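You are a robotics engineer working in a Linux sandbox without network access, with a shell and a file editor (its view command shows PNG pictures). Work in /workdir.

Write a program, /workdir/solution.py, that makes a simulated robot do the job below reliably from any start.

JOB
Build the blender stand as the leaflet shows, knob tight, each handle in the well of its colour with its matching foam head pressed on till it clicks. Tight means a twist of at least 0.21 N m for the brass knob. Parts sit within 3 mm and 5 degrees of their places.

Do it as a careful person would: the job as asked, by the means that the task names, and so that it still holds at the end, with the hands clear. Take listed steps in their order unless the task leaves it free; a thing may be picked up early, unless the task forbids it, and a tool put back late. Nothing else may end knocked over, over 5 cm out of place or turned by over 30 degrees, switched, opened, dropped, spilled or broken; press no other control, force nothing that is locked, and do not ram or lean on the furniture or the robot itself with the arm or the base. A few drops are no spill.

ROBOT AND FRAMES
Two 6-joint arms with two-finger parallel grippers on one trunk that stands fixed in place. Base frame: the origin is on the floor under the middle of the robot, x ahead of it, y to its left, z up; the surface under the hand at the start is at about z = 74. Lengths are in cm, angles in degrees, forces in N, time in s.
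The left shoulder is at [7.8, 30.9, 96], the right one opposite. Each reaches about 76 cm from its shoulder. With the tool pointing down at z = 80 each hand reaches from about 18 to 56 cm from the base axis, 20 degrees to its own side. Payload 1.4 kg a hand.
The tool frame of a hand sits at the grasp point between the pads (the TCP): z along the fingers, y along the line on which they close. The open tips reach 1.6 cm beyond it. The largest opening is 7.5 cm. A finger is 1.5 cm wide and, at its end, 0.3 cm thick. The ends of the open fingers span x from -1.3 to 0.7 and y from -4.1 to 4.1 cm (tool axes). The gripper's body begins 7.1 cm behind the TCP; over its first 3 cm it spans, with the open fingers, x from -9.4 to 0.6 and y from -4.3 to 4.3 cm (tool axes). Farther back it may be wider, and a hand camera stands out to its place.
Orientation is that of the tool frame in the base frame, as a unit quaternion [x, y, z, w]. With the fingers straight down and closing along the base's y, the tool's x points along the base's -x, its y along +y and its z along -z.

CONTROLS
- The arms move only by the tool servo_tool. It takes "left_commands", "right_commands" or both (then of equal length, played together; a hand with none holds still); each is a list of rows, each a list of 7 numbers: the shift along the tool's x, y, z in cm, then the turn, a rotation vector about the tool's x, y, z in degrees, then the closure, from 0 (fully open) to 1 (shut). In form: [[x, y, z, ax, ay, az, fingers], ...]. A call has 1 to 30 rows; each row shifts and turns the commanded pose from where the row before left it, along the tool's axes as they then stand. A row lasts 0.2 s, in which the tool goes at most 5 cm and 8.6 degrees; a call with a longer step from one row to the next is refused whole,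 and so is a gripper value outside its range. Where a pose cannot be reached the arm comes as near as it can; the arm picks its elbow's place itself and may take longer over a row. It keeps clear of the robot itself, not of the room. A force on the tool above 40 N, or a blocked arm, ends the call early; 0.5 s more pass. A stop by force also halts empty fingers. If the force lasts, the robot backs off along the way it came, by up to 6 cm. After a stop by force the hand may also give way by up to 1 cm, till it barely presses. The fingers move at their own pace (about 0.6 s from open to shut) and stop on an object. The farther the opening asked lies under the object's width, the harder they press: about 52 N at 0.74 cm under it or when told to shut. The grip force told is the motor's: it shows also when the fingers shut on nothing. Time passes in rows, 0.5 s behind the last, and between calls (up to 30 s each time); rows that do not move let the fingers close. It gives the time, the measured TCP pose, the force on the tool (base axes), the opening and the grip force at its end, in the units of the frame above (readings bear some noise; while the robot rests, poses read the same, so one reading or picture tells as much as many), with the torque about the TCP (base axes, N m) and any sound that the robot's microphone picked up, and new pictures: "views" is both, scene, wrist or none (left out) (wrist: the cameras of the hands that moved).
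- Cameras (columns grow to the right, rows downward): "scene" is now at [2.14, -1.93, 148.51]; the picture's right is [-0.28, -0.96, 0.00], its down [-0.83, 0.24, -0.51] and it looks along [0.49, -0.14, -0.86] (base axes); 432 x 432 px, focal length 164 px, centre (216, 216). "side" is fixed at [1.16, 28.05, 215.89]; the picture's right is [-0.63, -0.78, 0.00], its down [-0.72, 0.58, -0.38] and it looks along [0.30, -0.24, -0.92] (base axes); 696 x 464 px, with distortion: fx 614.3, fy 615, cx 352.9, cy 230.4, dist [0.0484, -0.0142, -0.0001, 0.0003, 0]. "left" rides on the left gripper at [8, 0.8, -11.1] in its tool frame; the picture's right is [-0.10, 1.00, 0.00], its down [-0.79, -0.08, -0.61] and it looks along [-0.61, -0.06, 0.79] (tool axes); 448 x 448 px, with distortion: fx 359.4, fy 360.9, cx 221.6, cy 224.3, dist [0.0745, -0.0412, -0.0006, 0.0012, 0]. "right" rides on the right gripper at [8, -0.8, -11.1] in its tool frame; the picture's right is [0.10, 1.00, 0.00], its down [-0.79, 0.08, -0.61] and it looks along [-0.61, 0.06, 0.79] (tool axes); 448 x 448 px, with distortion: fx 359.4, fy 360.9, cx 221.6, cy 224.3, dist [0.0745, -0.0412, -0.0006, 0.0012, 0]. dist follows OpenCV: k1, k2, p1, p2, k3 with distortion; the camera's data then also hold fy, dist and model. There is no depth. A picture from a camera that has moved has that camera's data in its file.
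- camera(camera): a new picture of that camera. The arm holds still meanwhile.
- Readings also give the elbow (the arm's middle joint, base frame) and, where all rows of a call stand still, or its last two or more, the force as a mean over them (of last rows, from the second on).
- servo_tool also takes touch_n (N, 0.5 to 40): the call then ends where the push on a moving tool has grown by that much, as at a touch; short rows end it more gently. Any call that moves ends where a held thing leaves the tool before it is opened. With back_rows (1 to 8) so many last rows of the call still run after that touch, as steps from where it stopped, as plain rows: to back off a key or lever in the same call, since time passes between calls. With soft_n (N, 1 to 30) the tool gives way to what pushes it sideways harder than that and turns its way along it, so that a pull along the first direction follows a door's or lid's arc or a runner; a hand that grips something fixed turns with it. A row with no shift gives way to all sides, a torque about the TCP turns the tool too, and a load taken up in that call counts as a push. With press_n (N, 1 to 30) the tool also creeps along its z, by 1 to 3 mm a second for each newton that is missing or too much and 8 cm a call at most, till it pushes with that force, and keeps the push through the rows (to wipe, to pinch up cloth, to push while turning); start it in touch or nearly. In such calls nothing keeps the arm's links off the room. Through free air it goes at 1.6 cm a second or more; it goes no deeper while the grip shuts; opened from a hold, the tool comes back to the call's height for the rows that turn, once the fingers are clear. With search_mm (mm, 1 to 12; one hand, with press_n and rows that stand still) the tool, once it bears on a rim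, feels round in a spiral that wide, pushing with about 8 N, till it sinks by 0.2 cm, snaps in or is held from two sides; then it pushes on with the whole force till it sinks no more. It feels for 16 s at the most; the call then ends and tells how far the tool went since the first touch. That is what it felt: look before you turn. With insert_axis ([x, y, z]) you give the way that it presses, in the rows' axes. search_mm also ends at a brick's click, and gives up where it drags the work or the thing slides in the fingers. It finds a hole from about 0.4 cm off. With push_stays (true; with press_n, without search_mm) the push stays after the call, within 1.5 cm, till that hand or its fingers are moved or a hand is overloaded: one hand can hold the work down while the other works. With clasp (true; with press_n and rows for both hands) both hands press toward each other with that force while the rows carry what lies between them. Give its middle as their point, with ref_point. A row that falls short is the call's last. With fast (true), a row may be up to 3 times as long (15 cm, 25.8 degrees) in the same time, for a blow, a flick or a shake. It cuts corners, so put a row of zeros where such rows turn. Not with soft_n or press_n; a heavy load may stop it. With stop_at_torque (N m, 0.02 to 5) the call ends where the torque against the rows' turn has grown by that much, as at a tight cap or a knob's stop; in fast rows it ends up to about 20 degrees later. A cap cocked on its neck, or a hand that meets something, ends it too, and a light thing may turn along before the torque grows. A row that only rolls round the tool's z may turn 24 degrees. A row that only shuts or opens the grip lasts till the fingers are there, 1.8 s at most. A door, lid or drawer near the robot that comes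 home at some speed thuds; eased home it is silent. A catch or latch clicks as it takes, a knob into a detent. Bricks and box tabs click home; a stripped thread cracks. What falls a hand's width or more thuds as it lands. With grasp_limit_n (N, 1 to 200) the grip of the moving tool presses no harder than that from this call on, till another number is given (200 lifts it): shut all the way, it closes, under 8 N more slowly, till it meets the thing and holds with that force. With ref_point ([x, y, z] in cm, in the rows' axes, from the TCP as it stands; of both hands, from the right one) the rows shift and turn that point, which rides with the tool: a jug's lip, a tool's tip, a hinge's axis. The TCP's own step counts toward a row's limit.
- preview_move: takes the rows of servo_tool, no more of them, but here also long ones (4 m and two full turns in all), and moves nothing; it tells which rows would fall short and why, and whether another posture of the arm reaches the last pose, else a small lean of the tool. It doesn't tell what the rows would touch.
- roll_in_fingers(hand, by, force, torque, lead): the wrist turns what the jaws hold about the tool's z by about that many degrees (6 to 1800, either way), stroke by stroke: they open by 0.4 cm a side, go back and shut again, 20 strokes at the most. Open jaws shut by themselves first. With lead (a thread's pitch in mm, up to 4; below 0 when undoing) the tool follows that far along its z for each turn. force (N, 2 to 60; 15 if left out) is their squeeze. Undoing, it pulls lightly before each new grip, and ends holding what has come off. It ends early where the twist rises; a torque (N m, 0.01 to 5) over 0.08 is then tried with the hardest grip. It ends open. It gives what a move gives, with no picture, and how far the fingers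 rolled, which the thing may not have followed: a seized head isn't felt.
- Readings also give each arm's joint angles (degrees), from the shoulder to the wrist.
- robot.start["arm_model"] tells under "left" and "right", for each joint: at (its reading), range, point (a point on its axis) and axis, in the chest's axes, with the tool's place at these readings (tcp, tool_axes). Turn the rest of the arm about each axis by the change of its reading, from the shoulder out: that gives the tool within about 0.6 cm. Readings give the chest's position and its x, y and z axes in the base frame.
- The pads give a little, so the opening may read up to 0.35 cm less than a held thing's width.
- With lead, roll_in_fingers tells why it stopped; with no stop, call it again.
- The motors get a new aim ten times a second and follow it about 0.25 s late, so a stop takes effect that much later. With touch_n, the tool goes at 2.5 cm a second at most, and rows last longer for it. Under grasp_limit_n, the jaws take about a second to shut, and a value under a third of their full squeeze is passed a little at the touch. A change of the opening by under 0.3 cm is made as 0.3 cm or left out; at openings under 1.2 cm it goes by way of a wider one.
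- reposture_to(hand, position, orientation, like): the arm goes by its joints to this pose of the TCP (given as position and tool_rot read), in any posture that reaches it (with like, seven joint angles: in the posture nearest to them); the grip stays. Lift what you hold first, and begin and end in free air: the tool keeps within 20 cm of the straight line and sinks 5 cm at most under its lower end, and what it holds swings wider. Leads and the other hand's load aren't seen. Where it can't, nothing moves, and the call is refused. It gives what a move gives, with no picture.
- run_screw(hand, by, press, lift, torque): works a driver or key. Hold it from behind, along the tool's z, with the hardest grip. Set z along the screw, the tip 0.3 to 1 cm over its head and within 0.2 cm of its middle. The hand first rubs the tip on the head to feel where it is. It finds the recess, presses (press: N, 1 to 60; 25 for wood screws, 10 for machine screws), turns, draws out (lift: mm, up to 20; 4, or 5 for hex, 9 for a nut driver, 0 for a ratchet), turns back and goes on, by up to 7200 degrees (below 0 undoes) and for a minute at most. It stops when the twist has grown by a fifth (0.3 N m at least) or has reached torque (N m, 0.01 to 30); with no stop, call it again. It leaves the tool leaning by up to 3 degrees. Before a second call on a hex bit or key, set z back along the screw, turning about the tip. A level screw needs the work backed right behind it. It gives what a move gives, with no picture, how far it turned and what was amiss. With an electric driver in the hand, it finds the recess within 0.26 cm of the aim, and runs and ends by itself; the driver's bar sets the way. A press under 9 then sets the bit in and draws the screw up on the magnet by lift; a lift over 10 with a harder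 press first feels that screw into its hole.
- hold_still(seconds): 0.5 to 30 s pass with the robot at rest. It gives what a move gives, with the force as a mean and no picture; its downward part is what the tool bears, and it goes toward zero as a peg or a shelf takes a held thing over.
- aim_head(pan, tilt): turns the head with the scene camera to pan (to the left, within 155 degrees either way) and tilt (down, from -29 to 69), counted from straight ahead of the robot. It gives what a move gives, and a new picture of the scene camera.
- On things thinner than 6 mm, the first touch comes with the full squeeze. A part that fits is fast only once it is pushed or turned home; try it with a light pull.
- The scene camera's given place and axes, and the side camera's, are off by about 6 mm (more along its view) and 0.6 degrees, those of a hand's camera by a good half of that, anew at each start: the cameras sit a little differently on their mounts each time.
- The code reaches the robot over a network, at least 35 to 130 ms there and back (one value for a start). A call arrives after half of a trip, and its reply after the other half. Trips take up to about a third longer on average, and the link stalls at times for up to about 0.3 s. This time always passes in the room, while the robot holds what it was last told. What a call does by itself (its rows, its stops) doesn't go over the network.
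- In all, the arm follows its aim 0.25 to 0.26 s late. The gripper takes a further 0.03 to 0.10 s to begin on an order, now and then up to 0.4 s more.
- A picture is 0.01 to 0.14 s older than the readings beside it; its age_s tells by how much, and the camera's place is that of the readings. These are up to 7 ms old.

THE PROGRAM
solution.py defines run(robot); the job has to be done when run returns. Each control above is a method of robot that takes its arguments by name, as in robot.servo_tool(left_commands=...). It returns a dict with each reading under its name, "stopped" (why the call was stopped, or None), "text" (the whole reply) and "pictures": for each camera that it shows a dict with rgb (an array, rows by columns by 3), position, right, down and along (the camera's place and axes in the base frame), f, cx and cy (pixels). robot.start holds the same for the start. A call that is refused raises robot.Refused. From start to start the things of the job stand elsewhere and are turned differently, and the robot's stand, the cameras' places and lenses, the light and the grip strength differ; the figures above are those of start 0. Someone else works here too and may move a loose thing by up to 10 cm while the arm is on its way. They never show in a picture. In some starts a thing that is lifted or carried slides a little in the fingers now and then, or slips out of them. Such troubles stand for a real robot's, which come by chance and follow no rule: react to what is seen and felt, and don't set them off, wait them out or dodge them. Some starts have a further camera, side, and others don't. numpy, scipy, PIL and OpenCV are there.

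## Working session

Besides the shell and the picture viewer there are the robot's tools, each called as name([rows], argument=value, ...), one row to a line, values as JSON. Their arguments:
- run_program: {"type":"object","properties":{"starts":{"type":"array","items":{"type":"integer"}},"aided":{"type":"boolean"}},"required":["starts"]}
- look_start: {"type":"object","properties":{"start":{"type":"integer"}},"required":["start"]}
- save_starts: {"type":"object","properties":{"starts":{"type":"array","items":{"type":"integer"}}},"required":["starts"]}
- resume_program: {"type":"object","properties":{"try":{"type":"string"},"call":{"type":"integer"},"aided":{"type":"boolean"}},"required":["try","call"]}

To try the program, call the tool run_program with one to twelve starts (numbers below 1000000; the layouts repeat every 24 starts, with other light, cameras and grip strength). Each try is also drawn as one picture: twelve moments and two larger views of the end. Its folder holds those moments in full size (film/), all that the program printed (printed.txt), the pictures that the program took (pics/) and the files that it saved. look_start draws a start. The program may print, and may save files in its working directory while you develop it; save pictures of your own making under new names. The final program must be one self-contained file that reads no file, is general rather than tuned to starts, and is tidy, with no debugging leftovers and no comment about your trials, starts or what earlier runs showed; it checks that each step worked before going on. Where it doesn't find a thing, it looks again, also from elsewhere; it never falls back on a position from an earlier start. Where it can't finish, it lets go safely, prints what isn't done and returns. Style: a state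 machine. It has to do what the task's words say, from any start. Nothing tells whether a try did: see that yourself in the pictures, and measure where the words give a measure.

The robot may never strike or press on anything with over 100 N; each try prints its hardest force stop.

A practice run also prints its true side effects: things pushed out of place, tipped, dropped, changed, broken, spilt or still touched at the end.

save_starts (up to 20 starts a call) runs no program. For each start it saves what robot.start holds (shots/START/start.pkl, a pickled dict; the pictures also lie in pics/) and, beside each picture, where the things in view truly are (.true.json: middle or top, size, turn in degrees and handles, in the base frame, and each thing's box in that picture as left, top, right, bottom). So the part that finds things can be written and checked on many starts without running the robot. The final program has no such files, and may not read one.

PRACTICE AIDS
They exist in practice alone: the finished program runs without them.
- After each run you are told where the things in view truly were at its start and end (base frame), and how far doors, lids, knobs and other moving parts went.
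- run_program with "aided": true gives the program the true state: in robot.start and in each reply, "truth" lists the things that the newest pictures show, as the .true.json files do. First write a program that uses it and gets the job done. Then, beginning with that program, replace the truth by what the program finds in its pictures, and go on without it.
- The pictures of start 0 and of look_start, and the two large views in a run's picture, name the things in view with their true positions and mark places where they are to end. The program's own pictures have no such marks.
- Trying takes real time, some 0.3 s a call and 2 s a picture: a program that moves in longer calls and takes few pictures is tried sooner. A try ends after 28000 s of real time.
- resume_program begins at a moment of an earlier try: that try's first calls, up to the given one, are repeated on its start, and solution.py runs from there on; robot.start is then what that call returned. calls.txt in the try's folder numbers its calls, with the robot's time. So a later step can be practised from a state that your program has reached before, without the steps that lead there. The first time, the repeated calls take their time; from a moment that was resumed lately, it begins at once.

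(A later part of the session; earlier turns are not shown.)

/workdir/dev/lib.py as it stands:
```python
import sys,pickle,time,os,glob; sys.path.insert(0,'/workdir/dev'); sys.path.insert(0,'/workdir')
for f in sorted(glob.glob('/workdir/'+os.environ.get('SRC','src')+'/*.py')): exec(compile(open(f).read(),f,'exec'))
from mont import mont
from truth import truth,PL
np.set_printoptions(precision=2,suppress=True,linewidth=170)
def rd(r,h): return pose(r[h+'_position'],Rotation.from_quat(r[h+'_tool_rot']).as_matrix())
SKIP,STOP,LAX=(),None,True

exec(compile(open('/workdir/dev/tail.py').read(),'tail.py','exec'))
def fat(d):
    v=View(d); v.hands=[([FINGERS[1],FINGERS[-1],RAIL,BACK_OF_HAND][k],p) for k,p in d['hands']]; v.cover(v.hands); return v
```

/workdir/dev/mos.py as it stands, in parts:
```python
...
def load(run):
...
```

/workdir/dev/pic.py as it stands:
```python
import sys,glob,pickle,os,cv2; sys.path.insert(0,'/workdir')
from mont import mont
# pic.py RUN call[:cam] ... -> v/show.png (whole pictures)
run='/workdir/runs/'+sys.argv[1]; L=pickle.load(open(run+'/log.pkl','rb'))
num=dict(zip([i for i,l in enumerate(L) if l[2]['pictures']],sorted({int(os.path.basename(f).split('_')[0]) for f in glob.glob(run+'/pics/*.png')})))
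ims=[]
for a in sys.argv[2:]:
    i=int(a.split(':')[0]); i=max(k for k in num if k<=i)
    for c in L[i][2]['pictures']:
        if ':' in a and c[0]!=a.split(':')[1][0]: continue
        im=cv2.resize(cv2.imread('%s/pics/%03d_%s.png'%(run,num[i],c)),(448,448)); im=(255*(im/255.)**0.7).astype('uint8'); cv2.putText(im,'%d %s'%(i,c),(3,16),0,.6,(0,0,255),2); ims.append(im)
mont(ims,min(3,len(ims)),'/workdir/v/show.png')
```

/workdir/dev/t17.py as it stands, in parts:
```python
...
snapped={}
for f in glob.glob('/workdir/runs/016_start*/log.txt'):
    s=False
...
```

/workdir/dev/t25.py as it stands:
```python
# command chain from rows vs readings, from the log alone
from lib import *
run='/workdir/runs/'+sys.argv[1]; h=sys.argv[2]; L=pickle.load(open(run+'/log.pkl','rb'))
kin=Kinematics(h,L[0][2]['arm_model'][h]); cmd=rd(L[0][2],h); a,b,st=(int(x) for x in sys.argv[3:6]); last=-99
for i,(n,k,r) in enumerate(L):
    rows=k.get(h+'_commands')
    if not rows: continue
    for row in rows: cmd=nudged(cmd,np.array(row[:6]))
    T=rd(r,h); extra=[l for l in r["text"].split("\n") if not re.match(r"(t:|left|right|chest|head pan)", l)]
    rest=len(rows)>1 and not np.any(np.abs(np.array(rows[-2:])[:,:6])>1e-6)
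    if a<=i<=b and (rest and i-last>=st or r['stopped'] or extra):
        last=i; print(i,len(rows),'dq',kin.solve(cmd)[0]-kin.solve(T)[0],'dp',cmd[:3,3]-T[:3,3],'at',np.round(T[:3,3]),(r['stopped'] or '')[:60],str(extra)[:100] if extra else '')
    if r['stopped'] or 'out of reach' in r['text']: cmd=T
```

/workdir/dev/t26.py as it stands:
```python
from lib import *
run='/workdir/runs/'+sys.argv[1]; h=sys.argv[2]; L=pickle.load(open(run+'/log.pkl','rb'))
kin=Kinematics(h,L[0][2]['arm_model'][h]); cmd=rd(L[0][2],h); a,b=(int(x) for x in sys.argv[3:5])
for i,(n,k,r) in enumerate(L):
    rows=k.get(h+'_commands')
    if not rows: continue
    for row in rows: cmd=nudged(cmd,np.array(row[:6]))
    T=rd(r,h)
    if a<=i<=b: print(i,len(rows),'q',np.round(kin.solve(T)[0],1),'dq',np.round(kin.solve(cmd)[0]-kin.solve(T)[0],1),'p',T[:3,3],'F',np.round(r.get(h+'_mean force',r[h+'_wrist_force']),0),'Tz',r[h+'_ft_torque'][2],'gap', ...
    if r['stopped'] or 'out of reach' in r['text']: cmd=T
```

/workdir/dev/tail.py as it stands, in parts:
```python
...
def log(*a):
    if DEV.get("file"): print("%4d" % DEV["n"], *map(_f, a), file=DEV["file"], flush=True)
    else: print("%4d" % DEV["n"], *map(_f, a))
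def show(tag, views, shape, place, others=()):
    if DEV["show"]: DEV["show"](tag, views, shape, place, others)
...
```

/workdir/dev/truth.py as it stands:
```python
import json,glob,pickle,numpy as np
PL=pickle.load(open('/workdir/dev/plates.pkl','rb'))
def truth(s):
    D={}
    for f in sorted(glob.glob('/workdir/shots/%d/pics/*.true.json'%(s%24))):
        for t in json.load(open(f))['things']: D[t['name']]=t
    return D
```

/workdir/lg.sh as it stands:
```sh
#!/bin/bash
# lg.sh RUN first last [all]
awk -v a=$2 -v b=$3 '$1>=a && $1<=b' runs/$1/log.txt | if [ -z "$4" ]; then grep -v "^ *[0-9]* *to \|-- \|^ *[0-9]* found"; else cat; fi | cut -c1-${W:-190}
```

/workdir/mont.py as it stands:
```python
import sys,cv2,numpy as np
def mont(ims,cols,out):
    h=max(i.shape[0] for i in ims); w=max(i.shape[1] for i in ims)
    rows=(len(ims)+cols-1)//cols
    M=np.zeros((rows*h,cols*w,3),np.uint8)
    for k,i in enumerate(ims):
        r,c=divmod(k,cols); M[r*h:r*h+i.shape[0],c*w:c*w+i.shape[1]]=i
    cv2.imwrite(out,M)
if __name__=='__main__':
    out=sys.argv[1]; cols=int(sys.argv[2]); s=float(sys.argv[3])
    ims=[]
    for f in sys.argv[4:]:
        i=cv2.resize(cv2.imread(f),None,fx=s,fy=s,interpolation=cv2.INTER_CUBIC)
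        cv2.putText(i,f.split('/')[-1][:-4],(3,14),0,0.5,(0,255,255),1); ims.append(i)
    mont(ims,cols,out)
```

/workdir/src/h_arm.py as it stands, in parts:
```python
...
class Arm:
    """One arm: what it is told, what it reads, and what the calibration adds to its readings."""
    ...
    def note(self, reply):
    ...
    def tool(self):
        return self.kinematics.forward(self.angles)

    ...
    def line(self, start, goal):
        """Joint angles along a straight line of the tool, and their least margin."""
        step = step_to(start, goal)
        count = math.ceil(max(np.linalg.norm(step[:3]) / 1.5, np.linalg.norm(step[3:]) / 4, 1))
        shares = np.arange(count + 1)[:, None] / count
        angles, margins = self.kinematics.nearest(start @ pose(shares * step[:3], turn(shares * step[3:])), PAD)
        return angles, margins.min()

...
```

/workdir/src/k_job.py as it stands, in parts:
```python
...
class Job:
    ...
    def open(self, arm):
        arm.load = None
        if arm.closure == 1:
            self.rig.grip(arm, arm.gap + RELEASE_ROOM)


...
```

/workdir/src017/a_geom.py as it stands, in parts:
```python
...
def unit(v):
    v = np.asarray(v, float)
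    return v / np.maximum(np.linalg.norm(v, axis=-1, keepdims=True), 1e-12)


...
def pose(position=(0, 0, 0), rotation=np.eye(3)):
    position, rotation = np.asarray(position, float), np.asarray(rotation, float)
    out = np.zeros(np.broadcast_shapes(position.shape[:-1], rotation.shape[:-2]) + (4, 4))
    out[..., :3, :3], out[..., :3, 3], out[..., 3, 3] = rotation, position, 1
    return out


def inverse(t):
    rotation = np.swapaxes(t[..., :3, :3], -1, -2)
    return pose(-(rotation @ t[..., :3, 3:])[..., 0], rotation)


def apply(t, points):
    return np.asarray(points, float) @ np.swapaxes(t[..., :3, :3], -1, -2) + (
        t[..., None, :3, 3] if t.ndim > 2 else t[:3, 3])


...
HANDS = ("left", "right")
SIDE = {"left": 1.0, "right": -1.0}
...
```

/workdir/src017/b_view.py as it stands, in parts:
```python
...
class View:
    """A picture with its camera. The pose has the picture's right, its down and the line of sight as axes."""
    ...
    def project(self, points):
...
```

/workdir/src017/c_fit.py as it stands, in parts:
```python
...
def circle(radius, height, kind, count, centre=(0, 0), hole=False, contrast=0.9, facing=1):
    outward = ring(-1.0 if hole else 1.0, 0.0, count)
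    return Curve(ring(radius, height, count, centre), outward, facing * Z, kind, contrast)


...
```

View /workdir/v/show.png

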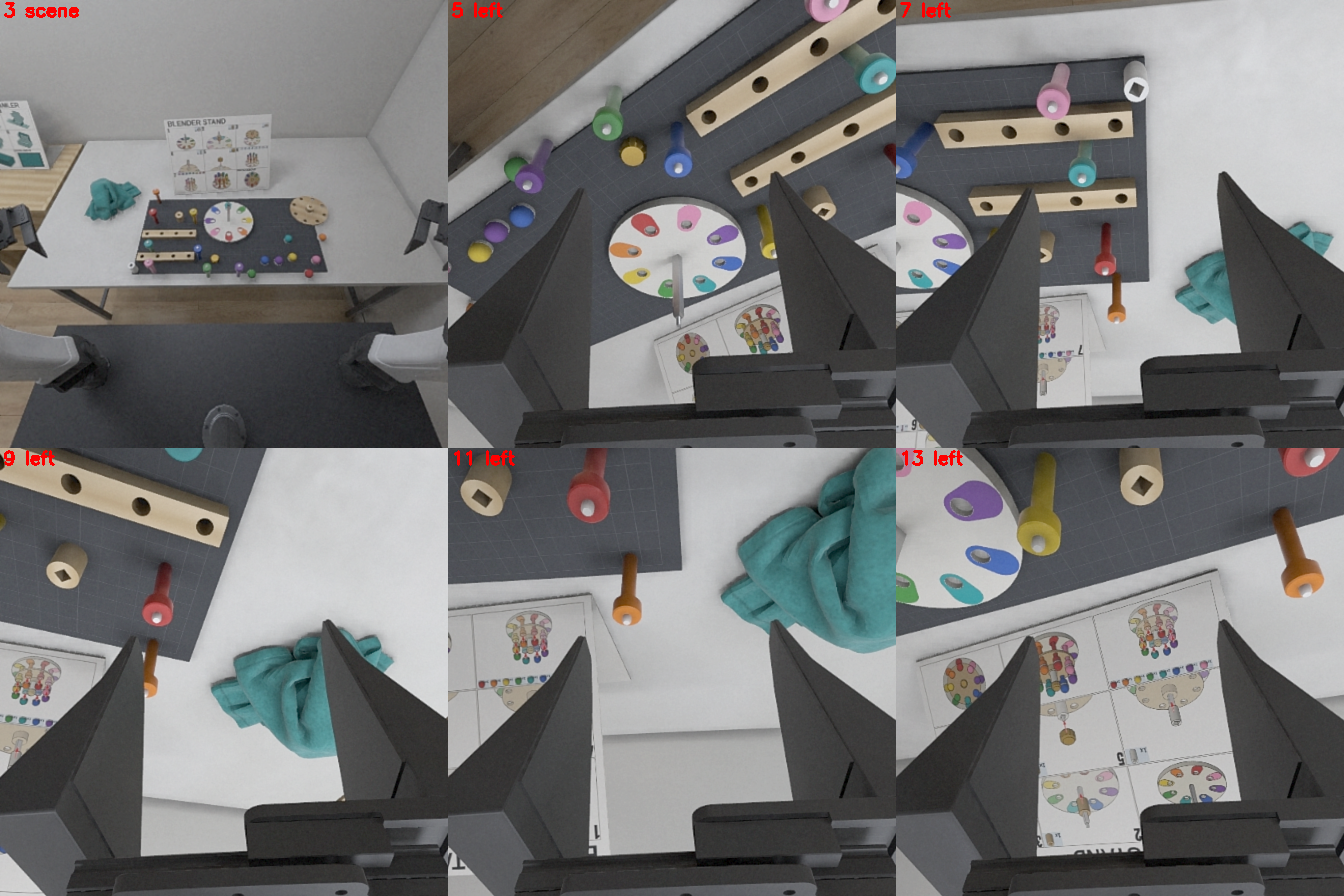

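```bash
cd /workdir/dev && cat > t27.py <<'E'
from lib import *
ims=[]
for run in ('017_start6','017_start36'):
    run='/workdir/runs/'+run; L=pickle.load(open(run+'/log.pkl','rb'))
    num=dict(zip([i for i,l in enumerate(L) if l[2]['pictures']],sorted({int(os.path.basename(f).split('_')[0]) for f in glob.glob(run+'/pics/*.png')})))
    for i in num:
        r=L[i][2]
        for h,p in r['pictures'].items():
            if h not in HANDS or i<5: continue
            o=HANDS[1-HANDS.index(h)]; T=rd(r,o); c=apply(T,[8,0.8*SIDE[o],-11.1])
            v=View(dict(p,rgb=np.zeros((448,448,3)))); px=v.project(c); d=(c-v.eye)@v.pose[:3,2]
            if d>3 and 40<px[0]<408 and 30<px[1]<230 or d>3 and 170<px[0]<290 and 30<px[1]<320: ims.append((d,run,num[i],h,p,T,o,i))
ims.sort(key=lambda a:a[0]); out=[]; dirs=[]
for d,run,n,h,p,T,o,i in ims:
    v=View(dict(p,rgb=cv2.imread('%s/pics/%03d_%s.png'%(run,n,h))[...,::-1])); e=unit(apply(inverse(T),v.eye)-[8,0,-11.1])
    if any(e@x>0.96 for x in dirs): continue
    dirs.append(e); c=apply(T,[6,0.8*SIDE[o],-11.1]); px=v.project(c); k=200/(7*360/d)
    M=np.array([[-k,0,200+k*px[0]],[0,-k,200+k*px[1]]]); im=cv2.warpAffine((255*(v.rgb/255)**0.5).astype(np.uint8)[...,::-1].copy(),M,(400,400),flags=cv2.INTER_CUBIC)
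    P=lambda q: tuple(np.rint(v.project(apply(T,q))@M[:,:2].T+M[:,2]).astype(int).tolist())
    c0=np.array([8,0.8*SIDE[o],-11.1])
    for ax,col in ((X,(0,0,255)),(Y,(0,255,0)),(Z,(255,0,0))): cv2.line(im,P(c0),P(c0+2*ax),col,1)
    cv2.putText(im,'%d %s d%.0f %s'%(i,o,d,np.round(e,1)),(3,14),0,.5,(0,0,255),1); out.append(im)
print(len(ims),len(out)); mont(out[:6],3,'/workdir/v/show.png')
E
python t27.py
```

```text
54 9
```

View /workdir/v/show.png

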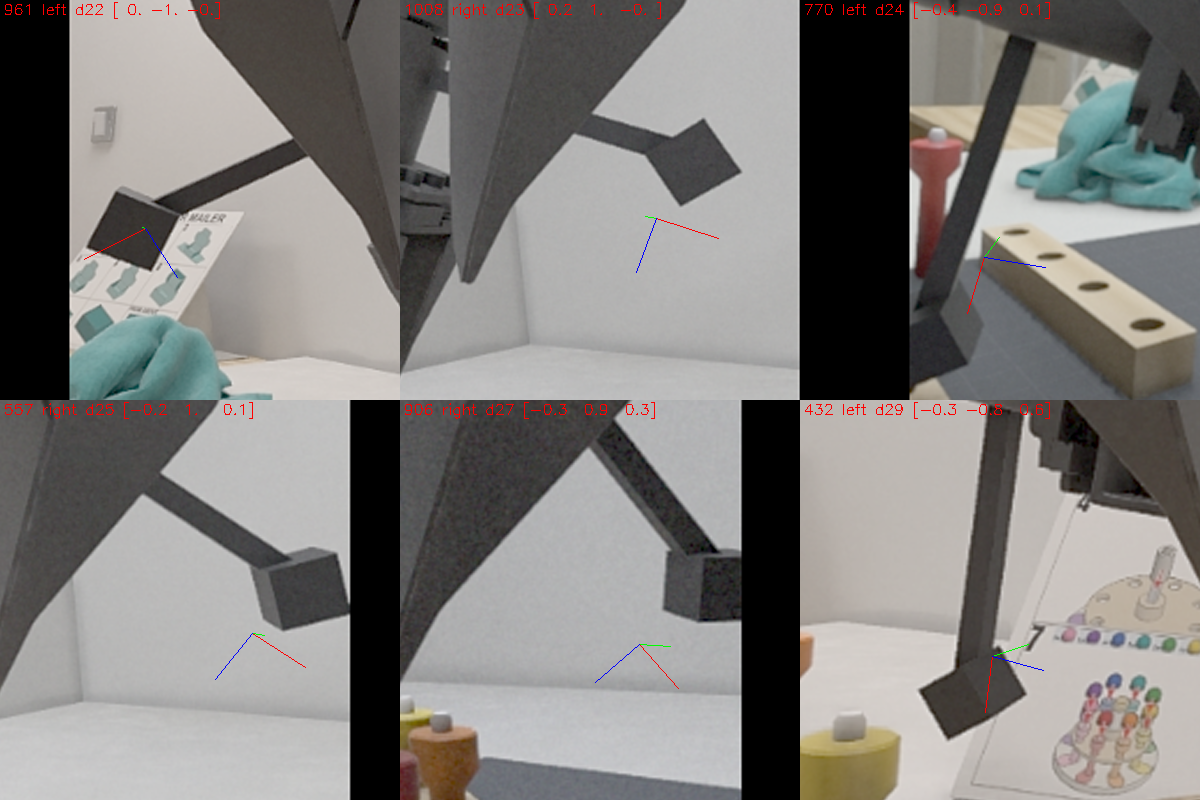

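```bash
cd /workdir/dev && cat > t27.py <<'E'
from lib import *
ims=[]; BACK=float(sys.argv[1]); H=float(sys.argv[2])
for run in ('017_start6','017_start36','017_start15'):
    run='/workdir/runs/'+run; L=pickle.load(open(run+'/log.pkl','rb'))
    off=dict(zip(HANDS,np.array(re.findall(r'-?\d+\.\d+',[l for l in open(run+'/log.txt') if ' plate ' in l][0].split('[[')[1]),float).reshape(2,6)))
    A={h:Arm(h,dict(L[0][2],pictures={h:dict(L[0][2]['pictures'][h],rgb=np.zeros((4,4,3)))})) for h in HANDS}
    num=dict(zip([i for i,l in enumerate(L) if l[2]['pictures']],sorted({int(os.path.basename(f).split('_')[0]) for f in glob.glob(run+'/pics/*.png')})))
    for i in num:
        r=L[i][2]
        for h,p in r['pictures'].items():
            if h not in HANDS or i<5: continue
            for k in HANDS: A[k].note(r); A[k].offsets=off[k]
            o=HANDS[1-HANDS.index(h)]; T=A[o].tool; c=apply(T,[8.8,0.8*SIDE[o],-12.1])
            v=View(dict(p,rgb=np.zeros((8,8,3)))); v.pose=A[h].tool@A[h].mount; px=v.project(c); d=(c-v.eye)@v.pose[:3,2]
            if d>3 and 25<px[0]<423 and 25<px[1]<230 or d>3 and 170<px[0]<290 and 30<px[1]<320: ims.append((d,run,num[i],h,p,T,o,i,v.pose,A[o].mount))
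ims.sort(key=lambda a:a[0]); out=[]; dirs=[]
for d,run,n,h,p,T,o,i,C,mount in ims:
    v=View(dict(p,rgb=cv2.imread('%s/pics/%03d_%s.png'%(run,n,h))[...,::-1])); v.pose=C; e=unit(apply(inverse(T),v.eye)-[8,0,-11.1])
    if any(e@x>0.98 for x in dirs): continue
    dirs.append(e); c=apply(T,[7,0.8*SIDE[o],-11.5]); px=v.project(c); k=150/(5*360/d)
    M=np.array([[-k,0,150+k*px[0]],[0,-k,150+k*px[1]]]); im=cv2.warpAffine((255*(v.rgb/255)**0.5).astype(np.uint8)[...,::-1].copy(),M,(300,300),flags=cv2.INTER_CUBIC)
    P=lambda q: tuple(np.rint(v.project(apply(T@mount,q))@M[:,:2].T+M[:,2]).astype(int).tolist())
    cs=[np.array(s)*H-BACK*Z for s in itertools.product((-1,1),repeat=3)]
    for a,b in itertools.combinations(cs,2):
        if np.linalg.norm(a-b)<2.1*H: cv2.line(im,P(a),P(b),(0,255,255),1)
    cv2.circle(im,P(0*Z),3,(0,0,255),-1)
    cv2.putText(im,'%d %s d%.0f %s'%(i,o,d,np.round(e,1)),(3,14),0,.45,(0,0,255),1); out.append(im)
print(len(ims),len(out)); mont(out[:12],4,'/workdir/v/show.png')
E
python t27.py 1.3 1.1
```

```text
46 8
```

View /workdir/v/show.png

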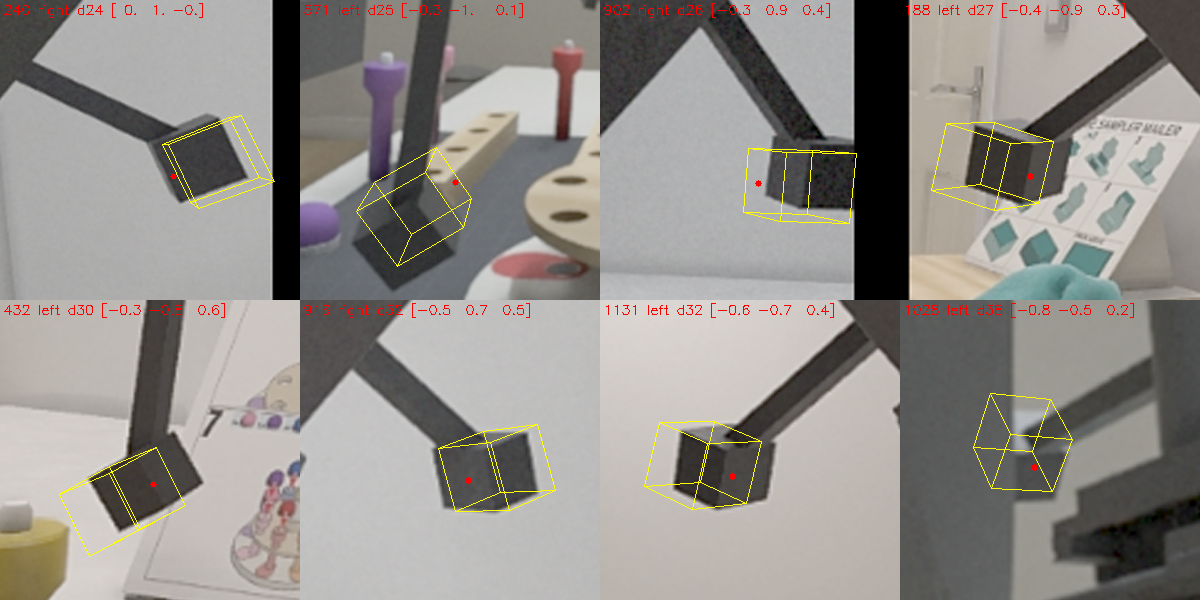

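```bash
cd /workdir && ./lg.sh 017_start15 52 53 all | cut -c1-120 | head -30; ./lg.sh 017_start15 195 262 all | grep -v "   to \|^ *[0-9]* --" | cut -c1-220; echo ...;  ./lg.sh 017_start15 548 600 all | grep -v "   to \|^ *[0-9]* --" | cut -c1-220; echo ...; ./lg.sh 017_start15 740 1110 all | grep -v "   to \|^ *[0-9]* --\|sight\|observer" | cut -c1-220
```

```text
  52 plate [54.91 -3.23 76.60] -1.28 16 [[-1.57 0.30 0.34 0.66 -0.93 -1.48] [-0.30 0.44 0.14 4.20 3.11 -0.82]]
  52 found disc 0.94 [57.86 -27.06 76.00] 0.00
  52 found blue handle 0.86 [57.81 9.90 78.97] 0.00
  52 found red handle 0.76 [67.96 25.90 79.05] 0.00
  52 found yellow handle 0.78 [44.80 12.82 79.17] 0.00
  52 found spacer 0.90 [55.67 19.43 76.60] 0.00
  52 found teal head 0.89 [39.31 -28.28 75.94] 0.00
  52 found blue head 0.84 [61.11 -43.93 75.28] 0.00
  52 found purple head 0.82 [36.15 -9.35 75.80] 0.00
  52 found pink head 0.84 [37.29 -33.62 75.91] 0.00
  52 found red head 0.87 [44.67 -19.80 75.92] 0.00
  52 found orange head 0.89 [44.74 -25.07 75.80] 0.00
  52 found yellow head 0.94 [41.47 -10.77 75.80] 0.00
  52 found green head 0.83 [36.01 -2.25 75.80] 0.00
  52 found sleeve 0.73 [67.75 11.96 76.64] 0.00
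  52 found teal handle 0.70 [58.95 26.18 78.95] 0.00
  52 found purple handle 0.70 [56.51 14.74 78.94] 0.00
  52 found pink handle 0.71 [34.95 9.07 78.74] 0.00
  52 found orange handle 0.42 [36.28 29.86 79.17] 0.00
  52 found green handle 0.58 [35.58 23.77 79.17] 0.00
  52 found knob 0.40 [63.27 11.28 75.62] 0.00
  52 shut in []
  52 -- choose 
  52 -- locate spacer
 200 check sleeve [-0.01 0.00 0.11] slope 0.11 yaw 1.00 share 0.86 101 sz 0.01 [0.10 0.10]
 205 inspect knob [62.19 11.76 74.80] slope 0.00 yaw -0.00 share 0.89 128 like 0.75 [9.42 0.00 0.00 21.71 97.02 160.03 159.38] [1.48 1.64 1.64 1.29 1.44 1.31 1.51]
 209 inspect blue handle [57.39 9.79 74.80] slope 0.00 yaw -0.00 share 0.88 105 like 0.59 [0.00 0.00 0.00 38.00 103.39] [1.45 1.45 1.47 0.95 0.88]
 209 pick left cost 6.53 angles [-19.64 51.34 67.89 32.34 10.02 17.82] tilt 30.00
 212 hover [-0.14 0.42 0.01] share 0.69 55
 216 grasp: miss [0.02 -0.02 0.14 0.09 -0.37 -0.11] gap 2.44 of 2.50 force [5.23 -2.04 4.66] moved [-0.07 -0.02 0.08 -0.01 -0.43 0.11] sag [0.07 -0.76 1.51 -0.89 -0.10 0.06]
 218   slid? [1.25 -1.15 -1.42 -5.07 -6.87 0.15] 0.60 60 was 0.68 63
 218   slid? [1.08 -1.02 -1.16 -7.39 -8.05 -0.21] 0.47 45 was 0.68 63
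 218 held [0.24 -0.34 -0.10 -1.54 -0.37 -0.02] share 0.68 63 gap 2.44
 218 put False [41.75 -1.34 74.80] slope 0.00 angles [-41.87 34.14 97.52 19.59 -1.89 -1.10] tilt 28.81
 236 inspect knob [62.24 11.74 74.80] slope 0.01 yaw -0.00 share 0.87 145 like 0.91 [0.01 0.01 0.01] [1.78 1.77 1.77]
 236 pick left cost 8.33 angles [-17.34 66.15 53.25 30.82 3.82 6.64] tilt 30.01
 239 hover [0.00 0.00 0.00] share 0.00 0
 239 PRINT Trouble: the knob isn't where it was.
 243 inspect knob [62.30 11.65 74.81] slope 0.01 yaw -0.00 share 0.89 134 like 0.83 [0.01 0.01 0.01 23.11 94.43 125.48 165.72] [1.71 1.71 1.72 1.45 1.45 1.14 1.64]
 243 pick left cost 7.47 angles [-16.57 61.71 64.03 19.99 7.65 11.06] tilt 35.01
 246 hover [0.00 0.00 0.00] share 0.00 0
 246 PRINT Trouble: the knob isn't where it was.
 250 inspect knob [62.17 11.62 74.82] slope 0.00 yaw -0.00 share 0.93 143 like 0.83 [0.00 0.00 0.00] [1.76 1.77 1.76]
 250 pick left cost 8.13 angles [-17.02 66.42 52.60 31.61 6.44 11.29] tilt 30.00
 253 hover [0.01 0.14 -0.02] share 0.80 8
 257 grasp: miss [0.14 -0.04 0.13 0.02 0.03 -0.21] gap 2.89 of 2.96 force [-3.81 0.99 2.95] moved [0.00 0.00 0.02 0.11 -0.05 0.08] sag [0.01 -0.34 0.68 -0.61 -0.08 0.03]
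 259 held [-0.03 0.07 -0.11 0.41 0.50 -0.10] share 0.94 72 gap 2.89
 259 put False [36.57 -18.03 74.80] slope 0.00 angles [-57.26 59.09 66.88 23.34 1.43 2.34] tilt 30.72
...
 549 check blue handle [0.01 0.02 0.04] slope 0.71 yaw 0.20 share 0.88 84 sz 0.01 [0.10 0.10]
 554 inspect green handle [35.16 23.89 75.02] slope 1.08 yaw -0.01 share 0.86 102 like 0.69 [0.01 1.08 0.01 29.06 94.81] [1.52 1.55 1.54 1.15 1.10]
 554 pick right cost 0.59 angles [61.35 57.13 61.06 22.04 0.06 1.72] tilt 39.77
 559 hover [0.38 0.54 0.17] share 0.82 72
 563    TEXT None [heard: thud]
 563 grasp: miss [-2.21 -0.03 -0.12 -0.18 -1.72 0.28] gap 0.00 of 2.50 force [-4.49 -7.67 1.51] moved [-0.21 -0.02 0.08 0.01 -0.25 0.10] sag [-0.27 2.45 -1.45 1.33 1.83 1.91]
 563 PRINT Trouble: the fingers missed the green handle.
 570 inspect green handle [33.26 25.21 75.64] slope 84.07 yaw -33.51 share 0.98 87 like 0.92 [4.26 16.77 0.97 31.79 84.07] [0.46 0.63 0.51 1.13 1.90]
 570 pick left cost 12.01 angles [23.12 32.19 127.47 12.08 35.67 -24.48] tilt 36.49
 573 hover [-0.59 0.23 0.43] share 0.95 72
 577 grasp: miss [-0.14 -0.10 -0.02 0.20 0.07 -0.15] gap 0.00 of 2.50 force [-8.37 6.05 12.60] moved [0.39 0.07 -0.54 0.03 1.54 -1.36] sag [0.27 -0.71 0.93 -0.31 0.29 0.03]
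 577 PRINT Trouble: the fingers missed the green handle.
 582 inspect green handle [33.19 25.18 75.44] slope 83.39 yaw -32.63 share 0.90 93 like 0.91 [83.39 83.39 4.68] [1.80 1.81 0.89]
 582 pick left cost 12.82 angles [24.18 44.21 110.09 35.14 40.86 -12.31] tilt 41.75
 585 hover [-0.12 0.41 0.11] share 0.88 70
 589 grasp: miss [-0.07 0.02 0.02 -0.03 -0.15 0.13] gap 2.41 of 2.50 force [-3.26 -2.57 3.27] moved [-0.08 0.10 -0.00 0.00 -0.08 -0.06] sag [0.08 -0.56 0.59 -0.11 0.44 0.02]
 591 held [0.39 0.32 -0.13 1.51 -2.20 0.01] share 0.93 74 gap 2.41
 591 put False [36.49 -21.63 74.80] slope 0.00 angles [-59.01 45.82 95.29 -18.52 1.41 -0.36] tilt 57.43
...
 759 check pink handle [0.03 -0.00 -0.02] slope 0.36 yaw 10.31 share 0.78 92 sz 0.02 [0.10 0.10]
 764 inspect orange handle [37.40 31.41 75.06] slope 37.48 yaw -6.40 share 0.44 55 like 0.01 [0.00 37.48 0.00 41.27 87.68] [0.44 0.46 0.44 0.40 0.45]
 799 seek 0.35 [48.29 -9.50 75.49] 0.00
 803 inspect orange handle [47.91 -2.99 81.02] slope 121.74 yaw -4.77 share 0.55 39 like 0.44 [3.07 6.75 0.55 6.78 121.74] [0.66 0.79 0.71 0.80 0.99]
 803 PRINT Trouble: no way to take the orange handle.
 807 inspect orange handle [47.95 -3.68 80.97] slope 132.79 yaw 9.74 share 0.46 29 like 0.50 [132.79 123.14 4.72 39.16 108.62] [0.96 0.62 0.25 0.64 0.82]
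 811 inspect orange handle [42.01 -8.12 75.24] slope 69.22 yaw 14.06 share 0.34 31 like 0.29 [16.37 13.76 0.00 44.42 69.22] [0.52 0.58 0.52 0.53 0.62]
 815 inspect orange handle [46.63 -8.37 76.32] slope 22.78 yaw 1.16 share 0.34 33 like 0.38 [10.93 11.96 3.57 22.78 90.82] [0.63 0.49 0.54 0.72 0.57]
 821 seek 0.41 [47.94 -9.26 76.32] 0.00
 825 inspect orange handle [48.51 -9.09 75.81] slope 1.51 yaw -0.01 share 0.32 32 like 0.45 [16.33 11.07 1.51 42.02 86.52] [0.65 0.68 0.77 0.64 0.68]
 855 seek 0.43 [47.88 -9.35 76.59] 40.22
 859 inspect orange handle [47.89 -2.40 80.22] slope 113.62 yaw 2.13 share 0.51 38 like 0.40 [44.19 44.40 0.00 45.20 113.62] [0.51 0.62 0.53 0.72 0.92]
 859 PRINT Trouble: no way to take the orange handle.
 863 inspect orange handle [48.47 -2.91 80.79] slope 124.46 yaw -12.76 share 0.45 31 like 0.51 [120.17 134.60 11.09 21.82 124.46] [0.88 0.89 0.38 0.67 0.96]
 867 inspect orange handle [49.06 -7.67 76.11] slope 7.42 yaw 0.17 share 0.32 31 like 0.30 [15.40 7.42 0.00 12.91 106.87] [0.50 0.61 0.54 0.61 0.40]
 871 inspect orange handle [46.55 -8.37 76.40] slope 22.54 yaw 0.47 share 0.28 29 like 0.35 [3.11 28.87 6.35 22.54 81.43] [0.36 0.51 0.54 0.63 0.58]
 877 seek 0.48 [44.91 -11.79 80.91] 133.30
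 881 inspect orange handle [44.73 -11.21 82.73] slope 140.97 yaw -105.82 share 0.36 25 like 0.48 [135.70 140.97 3.51 50.27 135.36] [0.83 0.83 0.82 0.58 0.71]
 881 seek 0.40 [48.19 -9.21 75.88] 0.00
 885 inspect orange handle [48.42 -8.73 75.69] slope 5.40 yaw 0.06 share 0.37 37 like 0.47 [17.08 5.40 4.80 41.00 80.62] [0.57 0.83 0.69 0.66 0.63]
 915 seek 0.40 [47.81 -9.55 76.80] 42.08
 919 inspect orange handle [48.25 -2.43 79.75] slope 107.26 yaw -4.28 share 0.41 33 like 0.34 [44.44 43.15 1.38 41.44 107.26] [0.53 0.63 0.45 0.65 0.75]
 919 PRINT Trouble: the orange handle is nowhere to be seen.
 924 inspect red handle [68.04 25.85 74.78] slope 0.01 yaw 0.00 share 0.95 129 like 0.78 [0.01 0.01 0.01 19.03 78.37] [1.73 1.72 1.73 1.17 0.92]
 924 pick left cost 0.73 angles [-3.62 55.44 67.80 11.77 0.97 0.98] tilt 45.00
 927 hover [0.04 0.02 -0.12] share 0.82 60
 931 grasp: miss [-0.09 0.01 -0.16 -0.01 -0.10 -0.06] gap 2.48 of 2.50 force [4.04 -0.09 2.46] moved [0.03 -0.05 0.05 0.03 -0.23 0.13] sag [-0.05 -0.75 1.28 -0.88 -0.17 -0.16]
 933 held [-0.13 0.07 0.09 1.38 1.80 0.04] share 0.96 107 gap 2.48
 933 put True [48.65 -3.23 76.15] slope 0.00 angles [-39.56 36.82 100.72 -4.19 -7.10 -8.16] tilt 47.06
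 966 check red handle [0.03 -0.09 -0.04] slope 0.33 yaw -15.12 share 0.82 108 sz 0.01 [0.10 0.10]
 971 inspect green handle [36.11 -20.31 77.63] slope 98.17 yaw 72.63 share 0.54 68 like 0.67 [6.46 18.71 3.42 56.64 98.17] [0.49 0.47 0.46 0.95 1.22]
 971 pick right cost 10.16 angles [-4.26 48.74 89.99 50.06 -21.18 29.00] tilt 22.86
 974 hover [-0.05 0.02 -0.23] share 0.35 36
 974 PRINT Trouble: the green handle isn't where it was.
 978 inspect green handle [37.39 -19.08 75.86] slope 85.32 yaw 36.46 share 0.86 127 like 0.90 [96.42 85.32 5.91] [1.28 1.77 0.38]
 978 pick right cost 11.05 angles [-1.12 37.10 106.79 32.36 -10.67 46.83] tilt 11.31
 981 hover [-0.09 0.19 -0.13] share 0.94 89
 985 grasp: miss [0.06 -0.13 0.24 -0.12 0.32 0.26] gap 2.37 of 2.50 force [-2.72 -0.44 3.12] moved [-0.05 0.02 -0.02 -0.04 -0.02 0.27] sag [0.36 -1.99 3.98 -2.93 0.63 3.06]
 987 held [0.19 0.14 -0.21 0.64 0.20 0.25] share 0.86 94 gap 2.37
 987 put True [58.46 -9.14 76.15] slope 0.00 angles [24.16 45.84 121.70 -68.31 8.05 0.90] tilt 80.87
1016   PECK 1
1021   PECK 2
1024   PECK 3
1031   PECK 4
1033   stand moved [-0.24 0.25 0.00 0.00 0.00 -0.49] 0.72 112
1035   PECK 5
1039   PECK 6
1043   PECK 7
1046   PECK 8
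1052   PECK 9
1055   PECK 10
1056    TEXT stopped in row 4 (right hand): the held thing left the tool; the commanded pose is now the measured one [stopped in row 4 (right hand): the held thing left the tool; the command
1056 PRINT Trouble: the right arm was stopped (stopped in row 4 (right hand): the held thing left the tool; the commanded pose is now the measured one).
1062 inspect green handle [57.72 -9.45 76.80] slope 16.66 yaw -1.62 share 0.77 74 like 0.48 [9.74 16.66 3.09 49.91 74.46] [0.74 1.25 0.61 0.82 0.86]
1062 pick right cost 3.19 angles [19.44 53.28 61.74 32.74 -10.23 -10.71] tilt 33.66
1065 hover [0.17 0.29 -0.33] share 0.74 45
1069 grasp: miss [0.02 0.05 0.03 -0.93 -0.14 -0.05] gap 2.44 of 2.50 force [-8.22 -2.53 1.32] moved [0.02 -0.03 0.04 -0.16 0.05 0.07] sag [0.11 0.15 -0.26 -0.06 0.42 -0.07]
1071 held [0.01 0.01 -0.01 0.05 0.52 -0.10] share 0.85 90 gap 2.44
1071 put True [58.22 -8.90 76.15] slope 0.00 angles [21.38 39.37 97.83 -7.37 -2.56 -3.10] tilt 50.22
1076   stand moved [0.31 0.05 -0.00 0.00 -0.00 0.50] 0.87 149
1105 check green handle [0.06 -0.03 -0.12] slope 0.18 yaw -0.08 share 0.87 55 sz 0.01 [0.10 0.10]
1110 inspect orange handle [47.58 -8.68 76.37] slope 20.43 yaw -1.85 share 0.28 30 like 0.34 [18.14 23.65 1.64 20.43 77.18] [0.52 0.42 0.47 0.62 0.35]
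```

```bash
cd /workdir/dev && python t26.py 017_start15 right 553 565 | cut -c1-200; python t25.py 017_start15 right 250 560 14 | cut -c1-150; cd ..; python dev/pic.py 017_start15 552 554 559 568 239 253
```

```text
556 1 q [-34.6   0.1  92.2  71.7  -2.6  -4.9] dq [-1.1 -5.2  5.2  0.4  0.9  2.2] p [ 30.25 -46.27 103.12] F [-0. -0. -1.] Tz 0.08 gap 4.33 
557 30 q [62.6 49.1 62.9 22.8 -2.9  3.1] dq [-0.4  4.2 -6.6  1.6  1.5  2.2] p [33.08 24.5  89.61] F [-5. -9.  0.] Tz -0.02 gap 4.33 
558 2 q [62.6 49.4 62.5 22.9 -3.   3.2] dq [-0.4  4.  -6.2  1.5  1.5  2.2] p [33.08 24.62 89.62] F [ -5. -10.  -0.] Tz 0.0 gap 4.33 
559 1 q [62.6 49.3 62.7 22.6 -2.9  3.1] dq [-0.4  4.1 -6.5  1.8  1.5  2.2] p [33.08 24.62 89.63] F [-5. -9.  0.] Tz 0.01 gap 4.33 
560 5 q [62.3 51.7 69.1 12.9 -1.6  2.7] dq [-0.4  3.6 -6.1  1.8  2.2  1.2] p [33.79 24.47 85.14] F [-4. -8.  1.] Tz 0.02 gap 4.33 
561 5 q [62.1 53.1 69.  12.5 -1.7  2.3] dq [-0.3  3.9 -6.5  2.7  1.8  1.6] p [34.   24.27 83.89] F [-2. -3.  2.] Tz -0.05 gap 4.33 
562 4 q [62.2 54.1 69.4 11.4 -1.7  2.3] dq [-0.4  3.9 -7.   3.   1.7  1.5] p [33.9  24.28 82.88] F [-1. -3.  2.] Tz -0.02 gap 4.33 
563 4 q [62.1 54.4 68.7 11.6 -1.7  2.3] dq [-0.4  3.6 -6.3  2.9  1.8  1.5] p [34.02 24.45 82.96] F [-4. -8.  2.] Tz -0.03 gap 0.0 
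564 4 q [62.1 54.4 69.2 11.6 -1.7  2.4] dq [-0.4  3.6 -6.8  2.9  1.7  1.4] p [33.93 24.24 82.66] F [-0.  0.  1.] Tz 0.04 gap 3.4 
565 30 q [-30.7   6.6  85.9  73.5  -2.6  -5.6] dq [-1.  -5.6  6.5 -0.4 -0.1  1.9] p [ 33.1  -45.73 102.8 ] F [ 4. -3.  3.] Tz -0.06 gap 3.4 
280 12 dq [-0.28 -0.08  0.33 -0.6   0.36  0.23] dp [ 0.11 -0.23 -0.  ] at [ 37. -16.  83.]  
294 3 dq [-0.11 -0.2   0.54 -0.07  0.49  0.49] dp [-0.05 -0.27 -0.14] at [55. -1. 92.]  
308 3 dq [-0.21  0.01  0.35  0.44 -0.57 -0.49] dp [-0.21 -0.17 -0.21] at [56. -2. 91.]  
322 18 dq [-0.2   0.04 -0.22  0.84 -0.97 -0.37] dp [-0.25 -0.05  0.07] at [56. -2. 90.]  
336 2 dq [-0.08  0.1  -0.44  0.36 -0.11  0.44] dp [ 0.04 -0.01  0.1 ] at [55. -1. 90.]  
350 20 dq [-0.14 -0.45  1.41  0.55  0.06  0.7 ] dp [-0.45 -0.46 -0.43] at [56. -1. 90.]  
364 2 dq [ 0.01 -0.73  1.63  0.69 -0.71  0.25] dp [-0.82 -0.12 -0.25] at [56. -2. 90.]  
378 3 dq [-0.17 -0.21  0.94 -0.05 -0.55 -0.35] dp [-0.23 -0.14 -0.27] at [56. -2. 90.]  
392 18 dq [-0.34  0.13 -0.05  0.97 -0.92 -0.97] dp [-0.24 -0.23 -0.13] at [56. -2. 90.]  
406 2 dq [-0.24 -0.58  0.57 -0.19 -0.18  0.17] dp [ 0.05 -0.19  0.25] at [55. -1. 89.]  
410 20 dq [ 0.61  3.87 -7.76  7.98  2.82 10.41] dp [-0.26  0.18 -0.11] at [56. -1. 89.] stopped in row 18 (right hand): the torque grew by the amoun [
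424 3 dq [-0.09 -1.72  4.27 -1.1   2.48  4.85] dp [-0.83 -1.   -0.87] at [56. -2. 90.]  
438 3 dq [-0.01 -1.73  4.16 -1.2   2.9   4.83] dp [-0.81 -1.01 -0.85] at [56. -2. 90.]  
467 20 dq [ 0.89  0.34  0.73 -1.48  3.15  2.36] dp [ 0.03  0.07 -0.33] at [51. -7. 91.]  
517 20 dq [ 0.58 -1.06  2.74 -3.29  1.85  2.06] dp [-0.29  0.07 -0.16] at [53. -8. 91.]  
558 2 dq [-0.4   3.98 -6.2   1.49  1.54  2.16] dp [ 1.35  1.04 -0.29] at [33. 25. 90.]  
```

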